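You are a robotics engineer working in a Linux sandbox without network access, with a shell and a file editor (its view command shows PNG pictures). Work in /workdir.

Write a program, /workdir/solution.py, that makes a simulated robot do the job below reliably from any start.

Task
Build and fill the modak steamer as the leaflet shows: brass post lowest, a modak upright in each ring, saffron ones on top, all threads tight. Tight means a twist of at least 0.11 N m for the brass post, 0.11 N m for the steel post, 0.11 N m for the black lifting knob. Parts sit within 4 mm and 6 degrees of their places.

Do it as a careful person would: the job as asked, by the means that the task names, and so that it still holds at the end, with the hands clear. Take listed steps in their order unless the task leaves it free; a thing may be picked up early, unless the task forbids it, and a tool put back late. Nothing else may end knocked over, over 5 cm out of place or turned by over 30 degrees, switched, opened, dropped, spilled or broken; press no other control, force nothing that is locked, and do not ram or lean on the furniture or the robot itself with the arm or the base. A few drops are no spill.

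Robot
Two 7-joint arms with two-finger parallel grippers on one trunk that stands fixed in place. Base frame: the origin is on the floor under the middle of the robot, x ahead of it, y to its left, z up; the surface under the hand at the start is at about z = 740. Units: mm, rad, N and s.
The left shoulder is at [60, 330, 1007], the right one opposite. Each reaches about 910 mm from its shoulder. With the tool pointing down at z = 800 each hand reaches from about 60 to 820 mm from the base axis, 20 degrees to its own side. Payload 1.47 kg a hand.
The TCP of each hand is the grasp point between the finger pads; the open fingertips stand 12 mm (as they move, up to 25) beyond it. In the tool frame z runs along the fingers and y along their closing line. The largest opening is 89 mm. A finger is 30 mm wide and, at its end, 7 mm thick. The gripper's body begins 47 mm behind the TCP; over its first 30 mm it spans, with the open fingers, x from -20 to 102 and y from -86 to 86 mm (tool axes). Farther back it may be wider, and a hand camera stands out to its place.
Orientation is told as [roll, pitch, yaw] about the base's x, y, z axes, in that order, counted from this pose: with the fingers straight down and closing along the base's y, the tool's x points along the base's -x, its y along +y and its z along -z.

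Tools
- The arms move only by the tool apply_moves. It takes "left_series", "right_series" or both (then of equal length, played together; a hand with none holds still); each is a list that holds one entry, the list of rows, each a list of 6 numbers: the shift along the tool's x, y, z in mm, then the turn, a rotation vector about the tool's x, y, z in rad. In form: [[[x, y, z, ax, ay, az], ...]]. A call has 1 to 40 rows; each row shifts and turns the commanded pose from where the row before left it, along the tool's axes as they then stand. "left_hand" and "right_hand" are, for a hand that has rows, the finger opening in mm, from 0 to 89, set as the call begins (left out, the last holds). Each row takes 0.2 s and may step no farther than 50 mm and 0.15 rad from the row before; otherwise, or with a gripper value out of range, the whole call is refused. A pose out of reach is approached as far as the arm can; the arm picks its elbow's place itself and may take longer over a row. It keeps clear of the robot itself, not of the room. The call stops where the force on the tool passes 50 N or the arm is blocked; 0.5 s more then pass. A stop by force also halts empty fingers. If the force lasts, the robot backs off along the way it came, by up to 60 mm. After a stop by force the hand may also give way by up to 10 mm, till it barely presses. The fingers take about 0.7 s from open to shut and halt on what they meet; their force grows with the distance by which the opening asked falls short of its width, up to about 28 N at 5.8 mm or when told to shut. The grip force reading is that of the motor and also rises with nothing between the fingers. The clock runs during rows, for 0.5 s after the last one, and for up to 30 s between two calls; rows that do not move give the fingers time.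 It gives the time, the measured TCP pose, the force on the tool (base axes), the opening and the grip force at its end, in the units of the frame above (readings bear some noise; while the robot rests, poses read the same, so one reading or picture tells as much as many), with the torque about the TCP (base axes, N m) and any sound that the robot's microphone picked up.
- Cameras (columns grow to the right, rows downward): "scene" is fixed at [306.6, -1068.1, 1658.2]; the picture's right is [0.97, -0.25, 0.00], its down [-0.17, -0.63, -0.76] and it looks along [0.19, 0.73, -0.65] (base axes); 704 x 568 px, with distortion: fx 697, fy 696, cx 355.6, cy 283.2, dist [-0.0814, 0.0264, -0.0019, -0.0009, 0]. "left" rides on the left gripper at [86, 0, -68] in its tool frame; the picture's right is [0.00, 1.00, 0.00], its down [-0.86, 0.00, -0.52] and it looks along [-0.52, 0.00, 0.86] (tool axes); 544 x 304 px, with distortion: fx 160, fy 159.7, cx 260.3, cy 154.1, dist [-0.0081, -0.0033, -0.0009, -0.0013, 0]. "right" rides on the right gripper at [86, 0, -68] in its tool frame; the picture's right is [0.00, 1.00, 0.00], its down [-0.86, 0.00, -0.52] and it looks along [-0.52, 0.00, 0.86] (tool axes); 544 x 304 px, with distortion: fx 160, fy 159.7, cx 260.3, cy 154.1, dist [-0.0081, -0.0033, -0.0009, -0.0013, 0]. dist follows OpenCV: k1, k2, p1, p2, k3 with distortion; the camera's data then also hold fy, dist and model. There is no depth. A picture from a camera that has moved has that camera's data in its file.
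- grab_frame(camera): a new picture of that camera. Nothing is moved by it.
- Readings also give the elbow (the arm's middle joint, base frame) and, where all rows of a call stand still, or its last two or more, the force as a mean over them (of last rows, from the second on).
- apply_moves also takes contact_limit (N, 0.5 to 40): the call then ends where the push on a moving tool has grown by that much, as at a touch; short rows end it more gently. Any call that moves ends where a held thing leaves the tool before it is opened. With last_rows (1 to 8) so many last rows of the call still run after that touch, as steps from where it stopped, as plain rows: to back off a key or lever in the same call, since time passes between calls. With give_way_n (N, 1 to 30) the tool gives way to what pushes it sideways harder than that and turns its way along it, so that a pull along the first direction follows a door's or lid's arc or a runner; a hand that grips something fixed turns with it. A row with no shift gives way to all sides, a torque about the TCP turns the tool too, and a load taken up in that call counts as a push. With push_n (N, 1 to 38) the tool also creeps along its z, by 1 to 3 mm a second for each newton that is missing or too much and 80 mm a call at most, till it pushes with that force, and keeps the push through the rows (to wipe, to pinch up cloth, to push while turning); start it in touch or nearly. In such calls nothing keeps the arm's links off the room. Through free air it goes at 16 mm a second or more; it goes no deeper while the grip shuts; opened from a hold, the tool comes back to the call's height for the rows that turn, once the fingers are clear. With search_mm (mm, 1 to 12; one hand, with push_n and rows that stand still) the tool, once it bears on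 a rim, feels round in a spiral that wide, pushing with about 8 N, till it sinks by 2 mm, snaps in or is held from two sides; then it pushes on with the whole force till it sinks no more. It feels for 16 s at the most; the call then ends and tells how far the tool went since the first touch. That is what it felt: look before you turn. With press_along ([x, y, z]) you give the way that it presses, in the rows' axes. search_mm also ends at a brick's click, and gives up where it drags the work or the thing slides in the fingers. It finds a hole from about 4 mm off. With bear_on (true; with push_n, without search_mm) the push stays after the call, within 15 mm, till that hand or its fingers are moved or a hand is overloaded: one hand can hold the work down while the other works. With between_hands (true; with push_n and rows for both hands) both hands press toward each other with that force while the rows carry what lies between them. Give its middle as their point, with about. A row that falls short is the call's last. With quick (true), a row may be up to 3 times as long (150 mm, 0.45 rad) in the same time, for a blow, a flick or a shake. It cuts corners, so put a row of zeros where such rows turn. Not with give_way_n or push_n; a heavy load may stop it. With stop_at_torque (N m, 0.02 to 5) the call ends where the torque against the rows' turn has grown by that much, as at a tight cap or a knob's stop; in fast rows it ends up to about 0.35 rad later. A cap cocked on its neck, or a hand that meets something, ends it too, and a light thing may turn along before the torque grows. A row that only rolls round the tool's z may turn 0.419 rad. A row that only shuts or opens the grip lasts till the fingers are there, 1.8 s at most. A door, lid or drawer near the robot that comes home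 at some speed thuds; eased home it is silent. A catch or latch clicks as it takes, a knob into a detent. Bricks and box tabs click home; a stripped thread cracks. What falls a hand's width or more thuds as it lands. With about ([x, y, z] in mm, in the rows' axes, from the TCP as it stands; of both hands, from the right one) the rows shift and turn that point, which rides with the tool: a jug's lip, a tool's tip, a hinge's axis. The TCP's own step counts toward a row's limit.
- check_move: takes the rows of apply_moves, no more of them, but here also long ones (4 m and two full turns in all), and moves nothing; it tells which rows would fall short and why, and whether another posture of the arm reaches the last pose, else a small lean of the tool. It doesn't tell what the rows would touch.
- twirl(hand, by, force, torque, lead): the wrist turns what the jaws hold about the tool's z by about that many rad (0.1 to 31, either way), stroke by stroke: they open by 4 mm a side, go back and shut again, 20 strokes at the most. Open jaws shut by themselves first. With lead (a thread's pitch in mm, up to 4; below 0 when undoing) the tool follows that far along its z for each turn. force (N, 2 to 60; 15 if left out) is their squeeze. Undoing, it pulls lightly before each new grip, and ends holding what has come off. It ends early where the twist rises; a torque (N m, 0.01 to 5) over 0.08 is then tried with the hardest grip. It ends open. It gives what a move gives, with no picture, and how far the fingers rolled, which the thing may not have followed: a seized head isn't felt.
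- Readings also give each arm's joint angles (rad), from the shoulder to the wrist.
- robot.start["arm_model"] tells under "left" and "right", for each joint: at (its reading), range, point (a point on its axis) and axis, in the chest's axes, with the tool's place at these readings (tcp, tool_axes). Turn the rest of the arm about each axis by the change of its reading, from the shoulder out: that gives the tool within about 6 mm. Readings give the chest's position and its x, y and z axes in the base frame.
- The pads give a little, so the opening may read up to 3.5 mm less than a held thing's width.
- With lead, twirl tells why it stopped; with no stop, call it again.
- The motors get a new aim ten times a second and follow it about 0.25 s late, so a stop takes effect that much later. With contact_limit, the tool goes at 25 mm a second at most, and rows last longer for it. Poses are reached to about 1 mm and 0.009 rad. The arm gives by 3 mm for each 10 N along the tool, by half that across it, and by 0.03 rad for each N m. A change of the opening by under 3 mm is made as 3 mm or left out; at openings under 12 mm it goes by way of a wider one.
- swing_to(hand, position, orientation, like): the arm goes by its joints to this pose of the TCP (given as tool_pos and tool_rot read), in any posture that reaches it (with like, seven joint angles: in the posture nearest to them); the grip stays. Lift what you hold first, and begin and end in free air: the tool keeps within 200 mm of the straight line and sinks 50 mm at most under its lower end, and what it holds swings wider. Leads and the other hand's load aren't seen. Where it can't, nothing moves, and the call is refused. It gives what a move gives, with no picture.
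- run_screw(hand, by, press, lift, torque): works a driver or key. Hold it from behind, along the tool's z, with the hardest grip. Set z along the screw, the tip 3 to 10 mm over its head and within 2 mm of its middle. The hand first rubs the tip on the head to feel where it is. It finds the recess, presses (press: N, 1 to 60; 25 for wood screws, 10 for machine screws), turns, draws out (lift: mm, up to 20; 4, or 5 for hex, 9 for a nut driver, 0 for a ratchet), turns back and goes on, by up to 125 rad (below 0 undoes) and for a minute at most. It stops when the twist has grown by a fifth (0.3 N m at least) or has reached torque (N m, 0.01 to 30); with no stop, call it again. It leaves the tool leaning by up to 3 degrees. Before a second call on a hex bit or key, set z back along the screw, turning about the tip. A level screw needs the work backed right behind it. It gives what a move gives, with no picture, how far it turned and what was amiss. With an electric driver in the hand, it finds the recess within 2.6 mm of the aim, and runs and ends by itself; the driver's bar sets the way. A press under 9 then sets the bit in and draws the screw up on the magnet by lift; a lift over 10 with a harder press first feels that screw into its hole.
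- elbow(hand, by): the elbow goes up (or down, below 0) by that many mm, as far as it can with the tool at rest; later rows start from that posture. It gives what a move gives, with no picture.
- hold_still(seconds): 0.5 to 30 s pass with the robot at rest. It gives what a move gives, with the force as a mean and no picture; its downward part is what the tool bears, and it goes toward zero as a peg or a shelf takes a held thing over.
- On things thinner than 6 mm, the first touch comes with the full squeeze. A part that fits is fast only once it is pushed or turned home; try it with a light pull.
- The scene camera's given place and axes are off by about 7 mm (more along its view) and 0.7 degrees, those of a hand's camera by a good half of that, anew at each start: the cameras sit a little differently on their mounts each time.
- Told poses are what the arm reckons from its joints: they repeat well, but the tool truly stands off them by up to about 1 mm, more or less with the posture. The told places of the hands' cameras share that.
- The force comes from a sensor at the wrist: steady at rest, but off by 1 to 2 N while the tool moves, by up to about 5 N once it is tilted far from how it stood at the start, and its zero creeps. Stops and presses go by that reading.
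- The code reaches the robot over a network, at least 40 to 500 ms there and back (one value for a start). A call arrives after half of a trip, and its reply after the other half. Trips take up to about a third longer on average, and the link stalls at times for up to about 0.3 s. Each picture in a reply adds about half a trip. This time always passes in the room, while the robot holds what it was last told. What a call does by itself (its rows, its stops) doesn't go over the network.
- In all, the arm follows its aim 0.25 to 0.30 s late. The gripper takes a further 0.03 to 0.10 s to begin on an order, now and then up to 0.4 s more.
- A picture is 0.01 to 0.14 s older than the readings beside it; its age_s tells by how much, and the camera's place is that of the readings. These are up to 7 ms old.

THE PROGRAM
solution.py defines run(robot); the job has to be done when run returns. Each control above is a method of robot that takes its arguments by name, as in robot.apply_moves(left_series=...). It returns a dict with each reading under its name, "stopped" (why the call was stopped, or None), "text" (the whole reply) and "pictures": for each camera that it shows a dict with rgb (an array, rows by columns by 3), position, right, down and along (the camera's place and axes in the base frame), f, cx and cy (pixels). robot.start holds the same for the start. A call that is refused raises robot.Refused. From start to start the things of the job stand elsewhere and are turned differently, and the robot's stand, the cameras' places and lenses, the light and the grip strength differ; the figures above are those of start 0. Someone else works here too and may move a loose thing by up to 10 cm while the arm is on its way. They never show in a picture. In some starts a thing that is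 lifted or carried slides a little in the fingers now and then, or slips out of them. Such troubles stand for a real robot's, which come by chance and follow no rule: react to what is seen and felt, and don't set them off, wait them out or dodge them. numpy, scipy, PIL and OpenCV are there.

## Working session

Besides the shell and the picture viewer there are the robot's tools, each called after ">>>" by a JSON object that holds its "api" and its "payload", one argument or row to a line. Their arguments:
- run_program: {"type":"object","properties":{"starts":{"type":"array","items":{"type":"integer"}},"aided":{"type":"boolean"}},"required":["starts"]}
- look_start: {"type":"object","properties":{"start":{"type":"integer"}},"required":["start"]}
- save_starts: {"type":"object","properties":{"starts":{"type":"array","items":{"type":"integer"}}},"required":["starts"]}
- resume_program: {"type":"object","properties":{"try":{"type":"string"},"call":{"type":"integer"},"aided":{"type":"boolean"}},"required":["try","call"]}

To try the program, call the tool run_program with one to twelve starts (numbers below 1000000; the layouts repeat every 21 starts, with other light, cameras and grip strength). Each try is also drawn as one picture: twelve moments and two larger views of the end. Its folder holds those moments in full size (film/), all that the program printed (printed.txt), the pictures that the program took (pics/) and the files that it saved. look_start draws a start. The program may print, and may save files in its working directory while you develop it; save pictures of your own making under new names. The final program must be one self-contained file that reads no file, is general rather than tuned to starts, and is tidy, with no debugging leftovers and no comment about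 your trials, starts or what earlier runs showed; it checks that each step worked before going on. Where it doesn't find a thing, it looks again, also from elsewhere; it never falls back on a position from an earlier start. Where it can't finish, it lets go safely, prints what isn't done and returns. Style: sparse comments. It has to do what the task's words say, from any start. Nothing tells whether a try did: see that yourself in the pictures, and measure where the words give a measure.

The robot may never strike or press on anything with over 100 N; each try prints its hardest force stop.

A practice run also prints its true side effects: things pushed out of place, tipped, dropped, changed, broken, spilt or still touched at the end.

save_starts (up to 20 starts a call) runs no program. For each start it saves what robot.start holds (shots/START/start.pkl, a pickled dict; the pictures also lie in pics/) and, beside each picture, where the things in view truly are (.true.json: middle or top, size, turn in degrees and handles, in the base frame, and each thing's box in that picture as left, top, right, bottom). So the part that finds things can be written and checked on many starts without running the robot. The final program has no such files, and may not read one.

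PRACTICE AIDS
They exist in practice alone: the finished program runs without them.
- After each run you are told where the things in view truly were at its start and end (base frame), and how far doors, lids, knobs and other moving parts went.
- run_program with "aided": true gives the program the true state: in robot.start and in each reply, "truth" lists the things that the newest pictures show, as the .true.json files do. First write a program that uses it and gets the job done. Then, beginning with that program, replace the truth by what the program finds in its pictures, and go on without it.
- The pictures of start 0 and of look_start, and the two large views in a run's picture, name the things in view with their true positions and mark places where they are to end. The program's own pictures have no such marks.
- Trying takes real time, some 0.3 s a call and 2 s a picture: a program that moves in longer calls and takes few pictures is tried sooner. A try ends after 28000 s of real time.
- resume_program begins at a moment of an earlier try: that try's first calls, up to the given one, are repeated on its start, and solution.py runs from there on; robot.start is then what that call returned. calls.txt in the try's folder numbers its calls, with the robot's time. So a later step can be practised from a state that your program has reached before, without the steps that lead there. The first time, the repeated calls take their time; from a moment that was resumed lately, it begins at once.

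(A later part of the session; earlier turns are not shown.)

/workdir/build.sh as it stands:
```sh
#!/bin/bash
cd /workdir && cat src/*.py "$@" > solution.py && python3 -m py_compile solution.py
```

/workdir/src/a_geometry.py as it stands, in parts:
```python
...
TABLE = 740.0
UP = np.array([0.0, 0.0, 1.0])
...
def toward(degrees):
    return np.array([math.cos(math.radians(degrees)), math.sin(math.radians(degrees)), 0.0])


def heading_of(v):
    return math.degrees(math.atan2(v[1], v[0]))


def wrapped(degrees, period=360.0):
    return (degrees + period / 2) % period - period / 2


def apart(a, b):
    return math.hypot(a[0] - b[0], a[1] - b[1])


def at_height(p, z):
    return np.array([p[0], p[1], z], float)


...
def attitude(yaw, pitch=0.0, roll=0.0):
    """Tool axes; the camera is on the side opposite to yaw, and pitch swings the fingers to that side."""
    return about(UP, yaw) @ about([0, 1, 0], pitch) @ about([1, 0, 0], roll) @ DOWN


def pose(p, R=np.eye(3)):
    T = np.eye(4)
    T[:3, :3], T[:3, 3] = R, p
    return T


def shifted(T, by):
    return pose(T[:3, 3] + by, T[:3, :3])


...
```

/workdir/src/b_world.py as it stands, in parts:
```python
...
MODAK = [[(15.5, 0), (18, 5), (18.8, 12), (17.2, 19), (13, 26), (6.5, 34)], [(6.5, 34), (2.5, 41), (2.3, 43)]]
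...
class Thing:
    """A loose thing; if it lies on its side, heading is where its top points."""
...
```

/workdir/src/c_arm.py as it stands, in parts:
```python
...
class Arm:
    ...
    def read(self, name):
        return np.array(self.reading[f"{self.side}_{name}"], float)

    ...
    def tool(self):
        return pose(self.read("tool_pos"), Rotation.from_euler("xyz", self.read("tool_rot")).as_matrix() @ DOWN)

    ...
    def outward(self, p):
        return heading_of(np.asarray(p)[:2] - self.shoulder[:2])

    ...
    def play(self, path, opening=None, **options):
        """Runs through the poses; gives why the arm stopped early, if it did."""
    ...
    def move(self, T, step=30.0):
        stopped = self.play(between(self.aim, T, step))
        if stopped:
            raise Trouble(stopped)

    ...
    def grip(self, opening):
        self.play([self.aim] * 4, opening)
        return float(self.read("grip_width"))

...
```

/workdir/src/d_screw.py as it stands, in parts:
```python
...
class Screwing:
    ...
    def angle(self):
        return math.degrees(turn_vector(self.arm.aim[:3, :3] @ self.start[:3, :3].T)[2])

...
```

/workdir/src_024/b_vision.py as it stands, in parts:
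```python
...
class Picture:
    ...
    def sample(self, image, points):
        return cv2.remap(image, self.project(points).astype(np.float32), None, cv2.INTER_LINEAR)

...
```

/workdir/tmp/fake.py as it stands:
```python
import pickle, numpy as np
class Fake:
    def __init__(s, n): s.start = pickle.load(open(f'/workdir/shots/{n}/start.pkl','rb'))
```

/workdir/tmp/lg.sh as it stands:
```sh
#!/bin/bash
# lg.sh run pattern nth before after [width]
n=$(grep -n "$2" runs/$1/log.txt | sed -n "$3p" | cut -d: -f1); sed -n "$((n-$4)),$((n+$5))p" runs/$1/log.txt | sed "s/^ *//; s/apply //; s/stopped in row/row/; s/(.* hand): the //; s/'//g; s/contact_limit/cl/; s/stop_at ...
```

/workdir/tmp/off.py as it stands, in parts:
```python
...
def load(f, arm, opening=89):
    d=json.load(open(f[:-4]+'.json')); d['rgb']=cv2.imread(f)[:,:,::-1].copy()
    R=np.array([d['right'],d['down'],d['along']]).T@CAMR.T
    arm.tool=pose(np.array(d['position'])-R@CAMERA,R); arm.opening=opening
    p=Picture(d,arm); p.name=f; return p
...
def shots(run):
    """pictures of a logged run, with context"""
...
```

View /workdir/tmp/o.png

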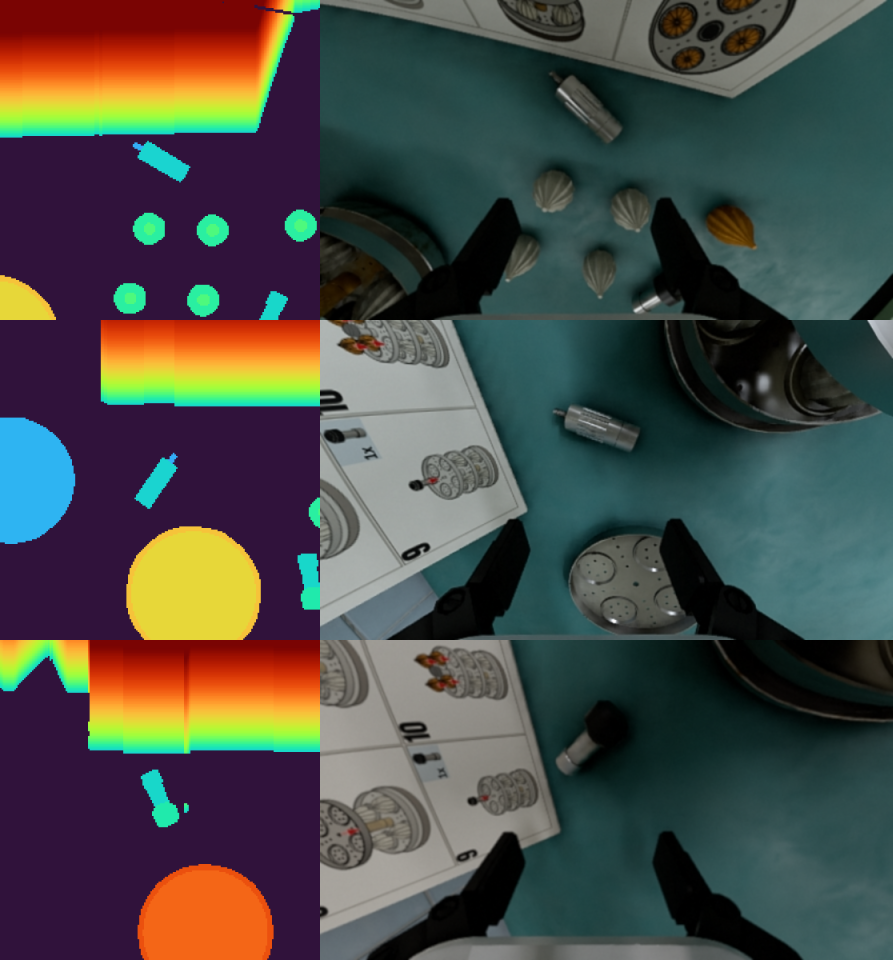

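```bash
cd /workdir && grep -n "STOP.*held thing" runs/025_start*/log.txt | cut -c1-140; tmp/lg.sh 025_start1 "STOP.*held thing" 4 4 45 | grep -v "^#.* F .*t[0-9]* $\|pic "; tmp/lg.sh 025_start1 "no clear way" 1 14 0; grep -h "< check_modak" runs/025_start*/log.txt | sed 's/.*modak//' | tr -d '\n'
```

```text
runs/025_start0/log.txt:302:    #192 apply r 4 {'right_hand': 37.76} [742.4, -29.0, 770.9] F [-0.4, -0.5, 0.7] Tz 0.02 w 40.0 0.1 t394 STOP 
runs/025_start0/log.txt:686:    #416 apply r 4 {'right_hand': 37.2} [562.3, -365.3, 768.8] F [-0.8, -1.0, 0.8] Tz 0.02 w 38.7 2.6 t844 STOP 
runs/025_start0/log.txt:687:    #417 apply r 2  [562.3, -365.3, 769.0] F [-1.0, -1.0, 0.9] Tz 0.02 w 38.4 3.1 t846 STOP stopped in row 2 (ri
runs/025_start0/log.txt:734:    #441 apply r 4 {'right_hand': 37.49} [734.6, -294.5, 769.8] F [-1.1, -1.0, 1.0] Tz 0.02 w 38.7 3.4 t887 STOP
runs/025_start0/log.txt:779:    #463 apply r 4 {'right_hand': 37.62} [778.3, -216.3, 770.5] F [-0.6, -1.2, 0.8] Tz 0.05 w 40.0 0.0 t926 STOP
runs/025_start0/log.txt:827:    #488 apply r 4 {'right_hand': 36.72} [808.3, -291.7, 770.6] F [-0.7, -1.3, 0.7] Tz 0.05 w 39.2 0.0 t967 STOP
runs/025_start0/log.txt:1208:    #709 apply r 4 {'right_hand': 37.55} [690.8, -446.1, 768.8] F [-0.8, -1.3, 0.5] Tz 0.02 w 38.7 2.8 t1456 ST
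runs/025_start0/log.txt:1209:    #710 apply r 2  [690.8, -446.2, 768.9] F [-0.8, -1.3, 0.4] Tz 0.02 w 40.0 0.0 t1457 STOP stopped in row 2 (
runs/025_start1/log.txt:214:   #125 apply l 20  [507.5, 179.9, 849.6] F [0.7, -0.1, -0.2] Tz 0.0 w 0.0 21.1 t237 STOP stopped in row 5 (left
runs/025_start1/log.txt:290:    #175 apply r 2  [501.2, 160.6, 798.0] F [-0.8, 0.1, -0.2] Tz 0.01 w 0.0 20.8 t319 STOP stopped in row 2 (rig
runs/025_start1/log.txt:533:    #334 apply l 4 {'left_hand': 38.2} [562.3, -25.6, 768.9] F [0.6, 0.3, -0.2] Tz -0.01 w 40.5 0.0 t683 STOP st
runs/025_start1/log.txt:578:    #355 apply r 4 {'right_hand': 38.2} [764.4, -78.3, 771.2] F [-0.3, 0.3, 0.2] Tz -0.01 w 40.1 0.1 t724 STOP s
runs/025_start1/log.txt:620:    #374 apply r 4 {'right_hand': 38.2} [651.9, -141.0, 771.0] F [-0.1, 0.3, 0.4] Tz -0.01 w 40.1 0.1 t757 STOP 
runs/025_start1/log.txt:897:    #542 apply r 4 {'right_hand': 37.3} [713.3, -358.6, 769.2] F [0.4, -0.2, 0.4] Tz -0.01 w 38.0 0.7 t1150 STOP
runs/025_start1/log.txt:900:    #545 apply r 4 {'right_hand': 36.65} [713.3, -358.6, 769.4] F [0.6, -0.2, 0.2] Tz 0.0 w 37.6 2.9 t1155 STOP 
runs/025_start1/log.txt:1040:    #626 apply r 4  [833.7, -203.8, 819.7] F [0.5, 0.3, -0.6] Tz -0.01 w 37.6 0.1 t1300 STOP stopped in row 4 (
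runs/025_start1/log.txt:1181:    #712 apply l 4 {'left_hand': 38.2} [586.1, -47.9, 768.3] F [1.1, 0.1, -0.5] Tz -0.01 w 39.1 1.4 t1447 STOP 
runs/025_start1/log.txt:1184:    #715 apply l 4 {'left_hand': 37.66} [586.1, -47.8, 768.5] F [1.0, 0.4, -0.4] Tz -0.01 w 39.1 2.3 t1452 STOP
runs/025_start1/log.txt:1185:    #716 apply l 2  [586.4, -47.8, 768.8] F [0.9, 0.3, -0.2] Tz -0.02 w 38.8 3.5 t1453 STOP stopped in row 2 (l
runs/025_start2/log.txt:329:    #219 apply l 4 {'left_hand': 36.91} [473.4, 120.4, 767.7] F [0.3, 0.2, 0.7] Tz 0.01 w 38.5 2.1 t516 STOP sto
runs/025_start2/log.txt:330:    #220 apply l 2  [473.2, 120.5, 768.0] F [0.3, 0.2, 1.0] Tz 0.01 w 36.4 22.2 t517 STOP stopped in row 2 (left
runs/025_start2/log.txt:344:    #234 apply l 4 {'left_hand': 37.46} [473.1, 120.5, 768.2] F [0.3, 0.4, 0.6] Tz 0.0 w 38.5 1.9 t541 STOP stop
runs/025_start2/log.txt:347:    #237 apply l 4 {'left_hand': 37.15} [473.2, 120.5, 768.4] F [0.4, 0.4, 0.8] Tz 0.0 w 38.5 1.7 t546 STOP stop
runs/025_start2/log.txt:348:    #238 apply l 2  [473.2, 120.5, 768.5] F [0.2, 0.3, 0.7] Tz 0.0 w 38.5 3.0 t547 STOP stopped in row 2 (left h
runs/025_start2/log.txt:398:    #265 apply l 4 {'left_hand': 36.83} [487.3, -96.3, 769.8] F [0.5, 0.7, 0.4] Tz 0.0 w 38.2 3.3 t598 STOP stop
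runs/025_start2/log.txt:440:    #284 apply l 4 {'left_hand': 38.2} [527.7, -30.4, 769.4] F [0.3, 0.5, 0.9] Tz 0.0 w 39.2 1.3 t637 STOP stopp
runs/025_start2/log.txt:443:    #287 apply l 4 {'left_hand': 37.62} [527.7, -30.4, 769.7] F [0.2, 0.7, 1.2] Tz 0.0 w 36.7 21.6 t642 STOP sto
runs/025_start6/log.txt:80:   #48 apply l 9  [602.6, 144.2, 832.2] F [0.0, -1.1, 0.5] Tz 0.01 w 0.0 19.0 t77 STOP stopped in row 5 (left han
#355 r 4 {h: 38.2} [764.4, -78.3, 771.2] F [-0.3, 0.3, 0.2] w 40.1 0.1 t724 STOP row 4 held thing left the tool; the commande
< fetch right
> find_stack right
holes (28, T[698.87 91.33 772. ][ 0. 0. 86.])
< find_stack .
top T[698.87 91.33 772. ][ 0. 0. 86.]
> set_down right .
#362 r 16 {cl: 1.5} [695.4, 39.2, 806.2] F [0.3, -0.1, 0.2] w 38.8 2.8 t738 STOP row 12 force on the tool changed by as much 
> let_go right T[694.77 38.89 852.94][ 0. 8. -104.]
> check_modak right [-50. 0. 1.6]
> find_stack right
holes (22, T[699.36 90.97 772. ][ 0. 0. 86.1])
< find_stack .
top T[699.36 90.97 772. ][ 0. 0. 86.1]
< check_modak [ 0.5 -1.75]
> add_modak white modak
> fetch white modak .
> plan white modak@653.8,-139.5 h0 .
< plan plan(right tilt 8 w38 -> None)
> inspect right white modak@653.8,-139.5 h0
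fit white modak@654.8,-140.0 h0 0.049
< inspect white modak@654.8,-140.0 h0
> plan white modak@654.8,-140.0 h0 .
< plan plan(right tilt 8 w38 -> None)
> pick right hold(white modak@654.8,-140.0 h0 w38)
#374 r 4 {h: 38.2} [651.9, -141.0, 771.0] F [-0.1, 0.3, 0.4] w 40.1 0.1 t757 STOP row 4 held thing left the tool; the command
< fetch right
#516 r 4 {h: 38.2} [710.3, -357.6, 772.7] F [0.3, -0.3, 0.6] w 38.8 0.8 t1096 
#517 r 2 [710.2, -357.6, 772.7] F [0.2, -0.4, 0.4] w 38.8 0.3 t1097 
#518 r 4 {h: 44.2} [710.3, -357.6, 772.7] F [0.4, -0.3, 0.3] w 43.5 0.1 t1099 
#519 r 4 {h: 37.3} [710.2, -357.6, 772.7] F [0.3, -0.3, 0.4] w 38.4 3.1 t1101 
#520 r 2 [710.2, -357.6, 772.7] F [0.3, -0.2, 0.4] w 38.4 2.9 t1102 
#521 r 4 [711.0, -358.2, 821.3] F [0.2, 0.0, -0.3] w 38.4 3.3 t1103 
< fetch right
> find_stack right
#522 r 16 [683.4, 23.2, 909.4] F [0.6, 0.0, -0.1] w 38.0 3.4 t1107 
#523 pic 113
holes (37, T[698.8 89.54 833.6 ][ 0. 0. 78.4])
< find_stack .
top T[698.8 89.54 833.6 ][ 0. 0. 78.4]
> set_down right .
!! found no clear way
 [-0.5  0.5] [0.25 0.5 ] [-0.75  0.  ] [-0.25  2.25] [1.5  0.25] [0. 0.] [-0.25  1.25] [1.   2.25] [-1.  1.] [ 0.   -0.75] [-1.    0.25] [-0.5  2. ] [ 1.25 -1.5 ] [-0.25  0.25] [ 0.5  -1.75] [ 1.5 -1. ] [-0.25 -0.75] [ 1.25 -2.25] [ 0.5  -0.75] [ 0.75 -1.25] [-1.25  0.  ] [ 0. -1.] [ 0.   -1.75] [-0.25 -1.75] [-1.75 -0.75] [ 0.5  -0.75] [ 0.75 -1.5 ] [ 1.25 -1.5 ] [ 0.25 -1.25] [-1.   -0.75] [-0.75 -1.  ] [-1.   -1.75] [0.   0.75] [-0.25 -0.25] [0.5  0.75] [-0.25  1.25]
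```

```bash
cd /workdir && cat > tmp/sq.py <<'E'
import sys,re
for run in sys.argv[1:]:
    on=False; out=[]
    for l in open(f'/workdir/runs/{run}/log.txt'):
        if '> pick' in l: on='modak' in l; cur=[]
        elif on and ('< fetch' in l or '> put_on' in l or '!!' in l): on=False; out.append(' '.join(cur[3:]))
        elif on and ' F ' in l:
            m=re.search(r"apply . (\d+) (\{.*?\})? ?\[(.*?)\] F \[(.*?)\] Tz (\S+) w (\S+) (\S+)",l)
            if not m: continue
            n,o,p,F,T,w,g=m.groups(); a=re.search(r"_hand': ([\d.]+)",o or '')
            if a and float(a[1])>41 and len(cur)>3: cur.append('|'); continue
            cur.append((f'[{float(a[1]):.1f}]' if a else '')+f"{w}/{g}"+'S'*('STOP' in l))
    print(run); print('\n'.join('  '+o for o in out if len(sys.argv)<4 or 'S' in o or max(map(float,re.findall(r'/([\d.]+)',o) or [0]))>6))
E
python3 tmp/sq.py 025_start2 025_start0
```

```text
025_start2
  [38.2]38.5/1.8 38.5/1.1 | [37.6]38.5/1.8 38.5/2.2 | [37.3]38.5/2.3 38.5/2.2 | [36.9]38.5/2.1S 36.4/22.2S | [40.7]40.0/0.1 40.0/0.1 | [39.8]40.0/0.1 40.0/0.0 | [38.9]39.2/0.0 39.2/0.0 | [38.0]38.5/1.0 38.5/1.2 | [37.5]38.5/1.9S 38.5/2.4 | [37.1]38.5/1.7S 38.5/3.0S 38.2/2.4
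  [38.2]38.5/1.6 38.5/0.7 | [37.5]38.5/2.5 38.5/2.2 | [37.2]38.2/2.2 38.2/2.2 | [36.8]38.2/3.3S 38.2/3.5 38.2/4.2
  [38.2]39.2/1.3S 39.2/1.1 | [37.6]36.7/21.6S 36.7/21.1 | | 40.3/0.1 | [40.3]40.3/0.0 40.3/0.1 | [39.4]39.6/0.1 39.6/0.0 | [38.5]38.9/0.8 38.9/1.1 | [37.9]38.9/1.1 38.9/1.8 | [37.5]38.5/2.4 38.5/1.5 | [37.0]38.2/5.4 38.2/4.8 38.2/4.8
  [38.2]38.9/2.0 38.9/1.9 | [37.8]38.9/2.4 38.9/2.3 | [37.5]38.9/2.8 38.9/2.7 38.9/2.6
  [38.2]38.9/2.5 38.9/2.9 38.9/2.4
  [38.2]38.5/1.1 38.5/1.2 | [37.6]38.2/1.9 38.2/2.1 | [37.3]38.2/2.3 38.2/2.5 38.2/1.8
  [38.2]39.2/3.0 39.2/2.9 39.2/2.5
  [38.2]38.5/1.5 38.5/1.2 | [37.6]38.2/1.5 38.2/2.0 | [37.2]38.2/2.3 38.2/2.8 38.2/2.1
025_start0
  [38.2]38.7/1.6 38.7/1.8 | [37.8]40.0/0.1S 38.4/2.8 38.4/2.9
  [38.2]38.7/1.3 38.7/0.4 | [37.3]38.1/3.1 38.1/2.9 38.1/2.9
  [38.2]39.2/2.1 39.2/2.7 39.2/2.2
  [38.2]38.7/1.7 38.7/2.1 | [37.8]38.7/2.0 38.7/2.5 38.7/3.0
  [38.2]38.7/2.0 38.7/2.4 | [37.9]38.7/2.0 38.7/2.1 | [37.5]38.7/2.4 38.7/2.4 | [37.2]38.7/2.6S 38.4/3.1S 38.4/3.4
  [38.2]39.2/2.7 39.2/2.4 | [37.9]39.2/2.7 39.2/2.0 | [37.5]38.7/3.4S 38.7/4.0 38.7/3.4
  [38.2]38.7/1.3 38.7/1.1 | [37.6]40.0/0.0S 38.4/3.0 38.4/3.0
  [38.2]38.4/0.1 38.4/0.1 | [37.3]38.1/0.9 38.1/1.1 | [36.7]39.2/0.0S 37.6/3.3 37.6/3.1
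  [38.2]39.2/2.5 39.2/2.8 39.2/2.2
  [38.2]39.2/2.2 39.2/2.6 39.2/2.1
  [38.2]39.2/2.5 39.2/3.0 39.2/3.0
  [38.2]39.2/2.3 39.2/2.3 | [37.9]38.7/2.5 38.7/2.4 | [37.5]38.7/2.8S 40.0/0.0S | [36.6]38.4/5.5 38.4/5.4 38.4/4.8
```

```bash
cd /workdir && grep -l "modak\|dent" runs/0[01]*/printed.txt | head; grep -n "grip=3[0-9]\|grip=w\|grip=g\|for w in\|for g in" dev/e*.py dev/x*.py | cut -c1-170 | head -20; ls runs | head -30 | tr '\n' ' '
```

```text
runs/019_start17/printed.txt
runs/019_start8/printed.txt
dev/e11.py:12:        b.go(h, grip=w, still=5, quiet=True)
dev/e2.py:14:    for w in (89, 60, 40, 22, 0):
dev/e2.py:15:        b.go('right', grip=w, still=5)
dev/e4.py:42:    b.go(h, grip=34, still=3)
dev/e7.py:47:    b.go(h, grip=34, still=3)
002_start1 004_start0 005_start0 006_start0 007_start0 008_start0 009_start0 010_start0 011_start0 012_start0 013_start0 014_start0 015_start0 016_start0 017_start0 018_start1 018_start8 019_start17 019_start8 020_start1 020_start13 020_start16 020_start17 020_start2 020_start3 020_start5 020_start7 020_start8 020_start9 021_start0 
```

```bash
cd /workdir && cat dev/e11.py; grep -l "e11\|for w in (4" runs/01*/solution.py; for r in $(grep -l "for w in (4" runs/01*/solution.py); do cut -c1-150 $(dirname $r)/printed.txt | head -40; done
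```

```text
def run(robot):
    b = Bot2(robot); h = 'right'; UP = np.array([0, 0, 1.])
    M = [(519, -171), (734, -297), (564, -367), (611, -184), (509, -440), (455, -246), (420, -364), (689, -449)]
    W = [42, 40, 39, 38, 37, 36, 34, 31]
    b.go(h, [500, -300, 900], ori(150), quiet=True)
    for m, w in zip(M, W):
        P = np.r_[m, 0.]
        b.go(h, P + 830 * UP, ori(180), grip=54, quiet=True)
        b.go(h, P + 769 * UP, step=15, quiet=True)
        b.go(h, P + 769 * UP, quiet=True, still=2)
        f0 = b.last['right_mean force']
        b.go(h, grip=w, still=5, quiet=True)
        print(w, 'closed', b.last['right_grip_width'], b.last['right_grasp_force'], b.last['right_mean force'], f0)
        b.go(h, P + 800 * UP, step=10, still=5, quiet=True)
        print('   lifted', b.last['right_grip_width'], b.last['right_grasp_force'], b.last['right_mean force'], b.last['stopped'])
        b.snap(h, 'm%d' % w)
        b.go(h, P + 769.5 * UP, step=8, still=1, quiet=True)
        b.go(h, grip=54, still=3, quiet=True)
        b.go(h, P + 830 * UP, quiet=True)
```

```bash
cd /workdir && for r in $(grep -l "closed" runs/0*/printed.txt); do echo $r; cut -c1-130 $r | grep -v "^ *\[" | head -24; done
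```

```text
runs/017_start0/printed.txt
42 closed 41.9 0.0 [0.09, -0.04, 0.1] [0.13, -0.09, 0.08]
   lifted 41.9 0.0 [0.01, -0.04, 0.14] None
40 closed 40.0 0.2 [0.01, -0.16, 0.33] [0.02, -0.15, 0.25]
   lifted 40.0 0.1 [-0.19, -0.12, 0.2] None
39 closed 38.7 0.0 [-0.14, -0.02, 0.33] [-0.14, 0.0, 0.33]
   lifted 38.7 0.1 [-0.11, 0.06, 0.09] None
38 closed 38.4 1.3 [-0.17, -0.25, 0.4] [-0.21, -0.18, 0.33]
   lifted 38.4 0.5 [-0.12, -0.26, -0.17] None
37 closed 38.4 5.7 [-0.39, -0.39, 0.59] [-0.37, -0.31, 0.4]
   lifted 38.4 5.4 [-0.45, -0.19, -0.15] None
36 closed 37.6 4.8 [-0.43, -0.39, 0.72] [-0.38, -0.31, 0.54]
   lifted 37.6 4.6 [-0.5, -0.13, 0.02] None
34 closed 34.4 0.1 [-0.65, -0.23, 0.57] [-0.62, -0.24, 0.57]
   lifted 34.4 0.1 [-0.67, -0.13, 0.47] None
31 closed 36.8 25.9 [-0.77, -0.16, 0.71] [-0.72, -0.14, 0.52]
   lifted 36.8 26.2 [-0.69, -0.27, -0.14] None
```

```bash
cd /workdir && cat > dev/e12.py <<'E'


def run(robot):
    a = Arm(robot, 'right'); out = open('log.txt', 'w')
    M = [(519, -171), (564, -367), (611, -184), (509, -440), (455, -246), (420, -364)]
    def g(w, n=2):
        a.grip(w); s = '[%.1f]%.1f/%.1f%s' % (w, a.read('grip_width'), a.read('grasp_force'), 'S' * bool(a.reading['stopped']))
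        for _ in range(n):
            a.play([a.aim] * 2); s += ' %.1f/%.1f%s' % (a.read('grip_width'), a.read('grasp_force'), 'S' * bool(a.reading['stopped']))
        return s
    a.move(pose([480, -300, 900], attitude(150)))
    for k, m in enumerate(M):
        a.grip(54); a.move(pose([*m, 830], attitude(180))); a.move(pose([*m, 769], attitude(180)), 12)
        ws = [[38.2, 37.6, 37, 36.5, 36, 35.5, 35, 34, 33], [36.5, 36, 35.5, 35], [37.8] * 8, [37.3] * 8, [0], [38.4] * 6][k]
        print(k, file=out)
        for w in ws:
            print('  ', g(w), file=out); a.grip(45)
        a.grip(54); a.move(pose([*m, 830], attitude(180)))
    a.move(pose([480, -300, 900], attitude(150)))
    out.close()
E
./build.sh dev/e12.py
```

```text
(no output)
```

>>> {"api": "run_program", "payload": {
  "starts": [0]
}}

```text
start 0: the program ran to its end; ended at 247 s after 176 calls; force stops 0; side effects: none; picture: runs/026_start0/film.png
truly, at the start (base frame, mm): steamer base middle [620.0, -50.0, 763.0], turned -90.0 degrees; steamer plate middle [507.0, 173.0, 747.0], turned -123.0 degrees; white modak middle [519.0, -171.0, 761.0], turned -167.0 degrees; white modak middle [734.0, -297.0, 761.0], turned -178.0 degrees; white modak middle [564.0, -367.0, 761.0], turned 107.0 degrees; white modak middle [611.0, -184.0, 761.0], turned 165.0 degrees; steamer plate middle [696.0, 435.0, 747.0], turned -34.0 degrees; white modak middle [745.0, -29.0, 761.0], turned 79.0 degrees; white modak middle [509.0, -440.0, 761.0], turned -174.0 degrees; white modak middle [812.0, -293.0, 761.0], turned -104.0 degrees; white modak middle [781.0, -218.0, 761.0], turned 0.0 degrees; steamer plate middle [760.0, 190.0, 747.0], turned -65.0 degrees; saffron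 modak middle [455.0, -246.0, 761.0], turned 47.0 degrees; saffron modak middle [420.0, -364.0, 761.0], turned -63.0 degrees; saffron modak middle [689.0, -449.0, 761.0], turned -5.0 degrees; saffron modak middle [449.0, -12.0, 761.0], turned -53.0 degrees
truly, at the end (base frame, mm): steamer base middle [620.0, -50.0, 763.0], turned -90.0 degrees; steamer plate middle [507.0, 173.0, 747.0], turned -123.0 degrees; white modak middle [519.0, -171.0, 761.0], turned -167.0 degrees; white modak middle [734.0, -297.0, 761.0], turned -178.0 degrees; white modak middle [564.0, -367.0, 761.0], turned 107.0 degrees; white modak middle [611.0, -185.0, 761.0], turned 165.0 degrees; steamer plate middle [696.0, 435.0, 747.0], turned -34.0 degrees; white modak middle [745.0, -29.0, 761.0], turned 79.0 degrees; white modak middle [509.0, -440.0, 761.0], turned -173.0 degrees; white modak middle [812.0, -293.0, 761.0], turned -104.0 degrees; white modak middle [781.0, -218.0, 761.0], turned 0.0 degrees; steamer plate middle [760.0, 190.0, 747.0], turned -65.0 degrees; saffron modak middle [455.0, -246.0, 761.0], turned 47.0 degrees; saffron modak middle [420.0, -364.0, 761.0], turned -63.0 degrees; saffron modak middle [689.0, -449.0, 761.0], turned -5.0 degrees; saffron modak middle [449.0, -12.0, 761.0], turned -53.0 degrees
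```

```bash
cd /workdir && cat runs/026_start0/log.txt
```

```text
0
   [38.2]38.4/1.2 38.4/1.3 38.4/0.6
   [37.6]38.4/2.3 38.4/1.8 38.4/1.7
   [37.0]39.7/0.0S 38.1/3.3 38.1/3.0
   [36.5]37.6/5.2 37.6/5.4 37.6/5.3
   [36.0]37.6/5.8 37.6/5.5 37.6/5.6
   [35.5]37.1/6.8 37.1/6.5 37.1/7.0
   [35.0]37.1/6.4 37.1/7.3 37.1/7.1
   [34.0]36.8/11.2 36.8/11.9 36.8/11.7
   [33.0]36.8/13.8 36.8/14.0 36.8/14.5
1
   [36.5]37.6/5.6 37.6/5.4 37.6/5.2
   [36.0]37.6/5.7 37.6/5.7 37.6/5.9
   [35.5]37.6/7.0 37.6/6.7 37.6/7.5
   [35.0]37.1/9.8 37.1/9.6 37.1/9.4
2
   [37.8]38.1/1.3 38.1/1.3 38.1/1.3
   [37.8]38.4/1.1 38.4/1.0 38.4/0.8
   [37.8]38.4/0.2 38.4/0.6 38.4/0.7
   [37.8]38.1/1.2 38.1/1.8 38.1/1.6
   [37.8]38.4/0.9 38.4/1.0 38.4/1.0
   [37.8]38.4/0.3 38.4/0.8 38.4/0.9
   [37.8]38.1/1.4 38.1/1.5 38.1/1.5
   [37.8]38.4/0.9 38.4/0.8 38.4/1.0
3
   [37.3]38.7/3.3S 38.7/3.0 38.7/2.8
   [37.3]38.7/3.6S 38.7/3.3 38.7/3.3
   [37.3]41.9/0.1 38.7/3.8S 38.7/3.2
   [37.3]38.4/4.7 38.4/5.1 38.4/4.7
   [37.3]38.4/3.3 38.4/4.0 38.4/3.9
   [37.3]38.7/2.6 38.7/2.9 38.7/2.9
   [37.3]38.7/2.7S 38.4/3.1S 38.4/3.6
   [37.3]38.7/2.6 38.7/2.8 38.7/3.1
4
   [0.0]36.0/27.0 36.0/27.8 36.0/27.1
5
   [38.4]40.0/0.0S 38.7/2.6 38.7/3.1
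   [38.4]40.0/0.0S 38.7/3.3 38.7/3.5
   [38.4]39.2/1.8S 39.2/2.1 39.2/1.6
   [38.4]38.7/2.6 38.7/2.0 38.7/2.2
   [38.4]39.2/1.8S 39.2/2.0 39.2/2.0
   [38.4]38.7/2.4 38.7/2.8 38.7/2.6
```

```bash
cd /workdir && cat > tmp/hard.py <<'E'
import sys,re
tot=0
for run in sys.argv[1:]:
    on=False; n=0; S=0; hard=[]
    for l in open(f'/workdir/runs/{run}/log.txt'):
        if '> pick' in l: on='modak' in l
        elif on and ('> let_go' in l): on=False
        elif on and ' F ' in l:
            m=re.search(r"#(\d+) apply . (\d+) (\{.*?\})? ?\[(.*?)\] F \[(.*?)\] Tz (\S+) w (\S+) (\S+)",l)
            if not m: continue
            c,_,o,p,F,T,w,g=m.groups(); a=re.search(r"_hand': ([\d.]+)",o or '')
            n+=bool(a and float(a[1])<41); S+='held thing' in l
            if float(g)>6.5: hard.append((c,w,g))
    print(run,'squeezes',n,'S',S,hard)
E
python3 tmp/hard.py 024_start{0,3,6} 025_start{0,1,2,3,4}; grep -n "^ *#2\(19\|20\|87\|88\) " runs/025_start2/log.txt | cut -c1-250; grep -n "^2\(19\|20\|87\)\b" runs/025_start2/calls.txt | cut -c1-300
```

```text
024_start0 squeezes 8 S 2 []
024_start3 squeezes 14 S 3 []
024_start6 squeezes 11 S 5 [('291', '38.0', '6.7')]
025_start0 squeezes 26 S 8 []
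025_start1 squeezes 28 S 9 []
025_start2 squeezes 33 S 8 [('220', '36.4', '22.2'), ('287', '36.7', '21.6'), ('288', '36.7', '21.1')]
025_start3 squeezes 9 S 0 []
025_start4 squeezes 17 S 0 []
329:    #219 apply l 4 {'left_hand': 36.91} [473.4, 120.4, 767.7] F [0.3, 0.2, 0.7] Tz 0.01 w 38.5 2.1 t516 STOP stopped in row 4 (left hand): the held thing left the tool; the commanded pose is now the measured one
330:    #220 apply l 2  [473.2, 120.5, 768.0] F [0.3, 0.2, 1.0] Tz 0.01 w 36.4 22.2 t517 STOP stopped in row 2 (left hand): the held thing left the tool; the commanded pose is now the measured one
443:    #287 apply l 4 {'left_hand': 37.62} [527.7, -30.4, 769.7] F [0.2, 0.7, 1.2] Tz 0.0 w 36.7 21.6 t642 STOP stopped in row 4 (left hand): the held thing left the tool; the commanded pose is now the measured one
444:    #288 apply l 2  [527.7, -30.4, 769.7] F [0.3, 0.8, 1.4] Tz 0.0 w 36.7 21.1 t644 
219:219 515.6 s apply_moves
220:220 516.8 s apply_moves
287:287 642.4 s apply_moves
```

```bash
cd /workdir && cat > tmp/ph.py <<'E'
exec(open('/workdir/tmp/off.py').read())
import re
def phase(p,t):
    ang=np.arange(0,360,3); circle=np.array([toward(a) for a in ang]); wave=np.exp(12j*np.radians(ang))
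    pts=at_height(t.at,TABLE+12)+np.linspace(16.5,21,6)[:,None,None]*circle
    a=(p.sample(p.cover,pts).sum(0)*wave).sum()
    return math.degrees(np.angle(a))/12, abs(a)/120
R=[]
for run in ('024_start0','024_start3','024_start6','025_start0','025_start1','025_start2','025_start3','025_start4'):
    s=int(run.split('start')[1]); allt={}
    for f in glob.glob(f'/workdir/shots/{s}/pics/*.true.json'):
        for x in json.load(open(f))['things']:
            if 'modak' in x['name']: allt[tuple(x['centre'][:2])]=x['yaw']
    P=shots('/workdir/runs/'+run); L=open(f'/workdir/runs/{run}/log.txt').read().split('\n')
    for k,p in enumerate(P):
        if p.info['ctx'][-1]!='pick': continue
        t=min((Thing(*t) for t in p.info['things']),key=lambda t:apart(t.at,p.tool[:3,3]))
        c=min(allt,key=lambda c:apart(c,t.at))
        if t.solid is not MODAK or apart(c,t.at)>6: continue
        i=next(i for i,l in enumerate(L) if l.strip().endswith(f'pic {k+1}')); seg=[]
        for l in L[i+1:]:
            if ' F ' not in l: break
            seg.append(l)
        if len(seg)<3: continue
        m=re.search(r" w (\S+) (\S+)",seg[2]); ph,a=phase(P[k-1],t)
        R.append((wrapped(allt[c]-heading_of(p.tool[:3,1]),30),m[1],m[2],sum('held thing' in l for l in seg),sum("_hand': 3" in l for l in seg),max(float(re.search(r" w \S+ (\S+)",l)[1]) for l in seg),wrapped(ph-allt[c],30),a))
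for r in sorted(R,key=lambda r:abs(r[0])): print('%3.0f w%s f%s S%d/%d max%.0f ph%.0f a%.2f'%r,end=' | ')
E
python3 tmp/ph.py
```

```text
 -0 w39.2 f2.7 S0/1 max3 ph-1 a0.49 |  -0 w39.2 f2.9 S0/1 max3 ph-1 a0.50 |  -1 w38.8 f3.2 S1/1 max3 ph-1 a0.46 |  -1 w39.2 f2.4 S1/3 max4 ph-1 a0.47 |  -1 w38.8 f2.4 S1/2 max2 ph0 a0.43 |  -2 w38.8 f3.3 S1/1 max3 ph-0 a0.46 |   2 w39.2 f2.8 S0/1 max3 ph-0 a0.46 |  -2 w39.2 f3.0 S0/1 max3 ph-1 a0.48 |  -2 w39.3 f2.5 S0/1 max2 ph-0 a0.48 |  -3 w39.2 f1.4 S0/3 max4 ph-0 a0.51 |  -3 w39.3 f2.1 S0/2 max3 ph0 a0.52 |   3 w39.2 f2.9 S0/1 max3 ph1 a0.50 |   4 w39.2 f1.1 S2/7 max22 ph-0 a0.52 |  -4 w38.8 f2.6 S1/1 max4 ph-1 a0.46 |   4 w39.1 f2.3 S0/2 max3 ph0 a0.52 |   4 w39.1 f2.2 S0/3 max2 ph0 a0.48 |   5 w38.9 f2.5 S0/1 max2 ph-0 a0.50 |   5 w38.9 f1.5 S1/3 max3 ph-0 a0.52 |  -5 w38.7 f1.8 S1/2 max3 ph-0 a0.48 |   5 w39.2 f2.6 S0/1 max3 ph-1 a0.43 |   5 w38.9 f2.9 S0/1 max3 ph0 a0.52 |   6 w39.2 f2.3 S2/4 max6 ph-1 a0.47 |  -6 w38.7 f2.5 S0/1 max2 ph-1 a0.49 |  -6 w38.7 f2.1 S0/2 max3 ph-1 a0.49 |   7 w38.9 f1.9 S1/4 max3 ph0 a0.52 |   7 w38.9 f1.9 S0/3 max3 ph0 a0.50 |   7 w39.1 f0.6 S0/2 max3 ph-0 a0.30 |   8 w38.4 f1.8 S0/2 max3 ph0 a0.47 |  -9 w38.7 f2.4 S2/4 max3 ph-0 a0.51 |  -9 w38.7 f1.1 S1/2 max3 ph-1 a0.49 |   9 w38.3 f1.7 S0/5 max3 ph0 a0.52 |   9 w38.8 f0.3 S0/2 max3 ph0 a0.43 |  10 w38.9 f1.7 S0/4 max3 ph0 a0.54 |  10 w38.3 f1.2 S0/5 max3 ph0 a0.47 | -10 w38.7 f1.5 S1/3 max4 ph-1 a0.47 | -10 w38.4 f0.0 S2/3 max3 ph-4 a0.45 | -10 w38.7 f0.4 S0/2 max3 ph-0 a0.50 |  10 w38.4 f1.4 S0/4 max4 ph-1 a0.44 | -11 w38.5 f0.7 S1/4 max4 ph-1 a0.51 | -11 w38.5 f1.2 S0/3 max3 ph1 a0.50 |  12 w38.5 f1.2 S0/3 max2 ph1 a0.49 |  12 w38.5 f1.5 S1/4 max3 ph-1 a0.48 | -12 w38.4 f1.6 S0/4 max3 ph0 a0.50 | -12 w38.0 f0.8 S0/5 max4 ph-1 a0.46 | -13 w38.4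 f0.7 S1/4 max3 ph0 a0.51 | -13 w38.7 f0.2 S4/4 max7 ph-1 a0.54 |  13 w38.4 f0.1 S1/3 max3 ph-0 a0.50 |  13 w38.5 f1.1 S5/9 max22 ph-0 a0.50 | 
```

```bash
cd /workdir && cat > dev/e13.py <<'E'


def run(robot):
    a = Arm(robot, 'left'); out = open('log.txt', 'w')
    M = [t['centre'][:2] for t in robot.start['truth'] if 'modak' in t['name']]
    M = sorted(M, key=lambda m: apart(m, (480, 0)))[:3]
    def rd(): return '%.1f/%.1f%s' % (a.read('grip_width'), a.read('grasp_force'), 'S' * bool(a.reading['stopped']))
    def still(): a.reading = robot.hold_still(seconds=0.5); return rd()
    for m in M:
        R = attitude(a.outward(m) + 180)
        a.grip(54); a.move(pose([*m, 900], R)); a.move(pose([*m, 830], R)); a.move(pose([*m, 770], R), 12)
        for mode in 'ABC':
            print(mode, end=' ', file=out)
            for k in range(12):
                w = 37.6
                if mode == 'A': a.play([a.aim], w); s = rd() + ',' + still()
                if mode == 'B': a.grip(w); s = rd(); a.play([a.aim] * 2); s += ',' + rd()
                if mode == 'C':
                    a.play([shifted(a.aim, 0.3 * UP)], w); s = rd() + ',' + still(); a.aim = shifted(a.aim, 0 * UP)
                if mode != 'B':
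                    a.play([shifted(a.aim, 3 * UP)]); s += ',' + rd(); a.play([pose([*m, 770], R)])
                print(s, end=' ', file=out); a.play([a.aim], 46)
            print(file=out)
        a.grip(54); a.move(pose([*m, 900], R))
    out.close()
E
./build.sh dev/e13.py
```

```text
(no output)
```

>>> {"api": "run_program", "payload": {
  "starts": [2,4],
  "aided": true
}}

```text
start 2: the program ran to its end; ended at 649 s after 486 calls; force stops 0; side effects: none; picture: runs/027_start2/film.png
truly, at the start (base frame, mm): steamer base middle [620.0, 150.0, 763.0], turned -90.0 degrees; steamer plate middle [536.0, 360.0, 747.0], turned -90.0 degrees; white modak middle [775.0, -19.0, 761.0], turned -78.0 degrees; white modak middle [695.0, -173.0, 761.0], turned 47.0 degrees; white modak middle [557.0, -294.0, 761.0], turned -49.0 degrees; white modak middle [529.0, -30.0, 761.0], turned 176.0 degrees; steamer plate middle [560.0, 641.0, 747.0], turned 2.0 degrees; white modak middle [609.0, -165.0, 761.0], turned -37.0 degrees; white modak middle [488.0, -95.0, 761.0], turned -56.0 degrees; white modak middle [473.0, 121.0, 761.0], turned 166.0 degrees; white modak middle [677.0, -245.0, 761.0], turned 109.0 degrees; steamer plate middle [811.0, 365.0, 747.0], turned -73.0 degrees; saffron modak middle [468.0, 207.0, 761.0], turned -83.0 degrees; saffron modak middle [719.0, -96.0, 761.0], turned -127.0 degrees; saffron modak middle [793.0, -184.0, 761.0], turned -105.0 degrees; saffron modak middle [701.0, -6.0, 761.0], turned 120.0 degrees
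truly, at the end (base frame, mm): steamer base middle [620.0, 150.0, 763.0], turned -90.0 degrees; steamer plate middle [536.0, 360.0, 747.0], turned -90.0 degrees; white modak middle [775.0, -19.0, 761.0], turned -78.0 degrees; white modak middle [695.0, -173.0, 761.0], turned 47.0 degrees; white modak middle [557.0, -294.0, 761.0], turned -49.0 degrees; white modak middle [530.0, -31.0, 761.0], turned 179.0 degrees; steamer plate middle [560.0, 641.0, 747.0], turned 2.0 degrees; white modak middle [609.0, -165.0, 761.0], turned -37.0 degrees; white modak middle [488.0, -95.0, 761.0], turned -60.0 degrees; white modak middle [473.0, 121.0, 761.0], turned 168.0 degrees; white modak middle [677.0, -245.0, 761.0], turned 109.0 degrees; steamer plate middle [811.0, 365.0, 747.0], turned -73.0 degrees; saffron modak middle [468.0, 207.0, 761.0], turned -83.0 degrees; saffron modak middle [719.0, -96.0, 761.0], turned -127.0 degrees; saffron modak middle [793.0, -184.0, 761.0], turned -105.0 degrees; saffron modak middle [701.0, -6.0, 761.0], turned 120.0 degrees

start 4: the program ran to its end; ended at 557 s after 486 calls; force stops 0; side effects: none; picture: runs/027_start4/film.png
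truly, at the start (base frame, mm): steamer base middle [629.0, 101.0, 763.0], turned -91.0 degrees; steamer plate middle [541.0, 329.0, 747.0], turned -86.0 degrees; white modak middle [646.0, -109.0, 761.0], turned -165.0 degrees; white modak middle [796.0, -79.0, 761.0], turned 76.0 degrees; white modak middle [397.0, -130.0, 761.0], turned -74.0 degrees; white modak middle [558.0, -79.0, 761.0], turned -132.0 degrees; steamer plate middle [681.0, 586.0, 747.0], turned 132.0 degrees; white modak middle [439.0, 195.0, 761.0], turned -70.0 degrees; white modak middle [733.0, -149.0, 761.0], turned 2.0 degrees; white modak middle [645.0, -209.0, 761.0], turned -128.0 degrees; white modak middle [733.0, -64.0, 761.0], turned -178.0 degrees; steamer plate middle [770.0, 327.0, 747.0], turned -35.0 degrees; saffron modak middle [482.0, -27.0, 761.0], turned 30.0 degrees; saffron modak middle [404.0, 36.0, 761.0], turned -59.0 degrees; saffron modak middle [556.0, -197.0, 761.0], turned 120.0 degrees; saffron modak middle [474.0, -258.0, 761.0], turned -51.0 degrees
truly, at the end (base frame, mm): steamer base middle [629.0, 101.0, 763.0], turned -91.0 degrees; steamer plate middle [541.0, 329.0, 747.0], turned -86.0 degrees; white modak middle [646.0, -109.0, 761.0], turned -165.0 degrees; white modak middle [796.0, -79.0, 761.0], turned 76.0 degrees; white modak middle [397.0, -130.0, 761.0], turned -74.0 degrees; white modak middle [558.0, -80.0, 761.0], turned -134.0 degrees; steamer plate middle [681.0, 586.0, 747.0], turned 132.0 degrees; white modak middle [439.0, 195.0, 761.0], turned -70.0 degrees; white modak middle [733.0, -149.0, 761.0], turned 2.0 degrees; white modak middle [645.0, -209.0, 761.0], turned -128.0 degrees; white modak middle [733.0, -64.0, 761.0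], turned -178.0 degrees; steamer plate middle [770.0, 327.0, 747.0], turned -35.0 degrees; saffron modak middle [481.0, -26.0, 761.0], turned 35.0 degrees; saffron modak middle [403.0, 37.0, 761.0], turned -56.0 degrees; saffron modak middle [556.0, -197.0, 761.0], turned 120.0 degrees; saffron modak middle [474.0, -258.0, 761.0], turned -51.0 degrees
```

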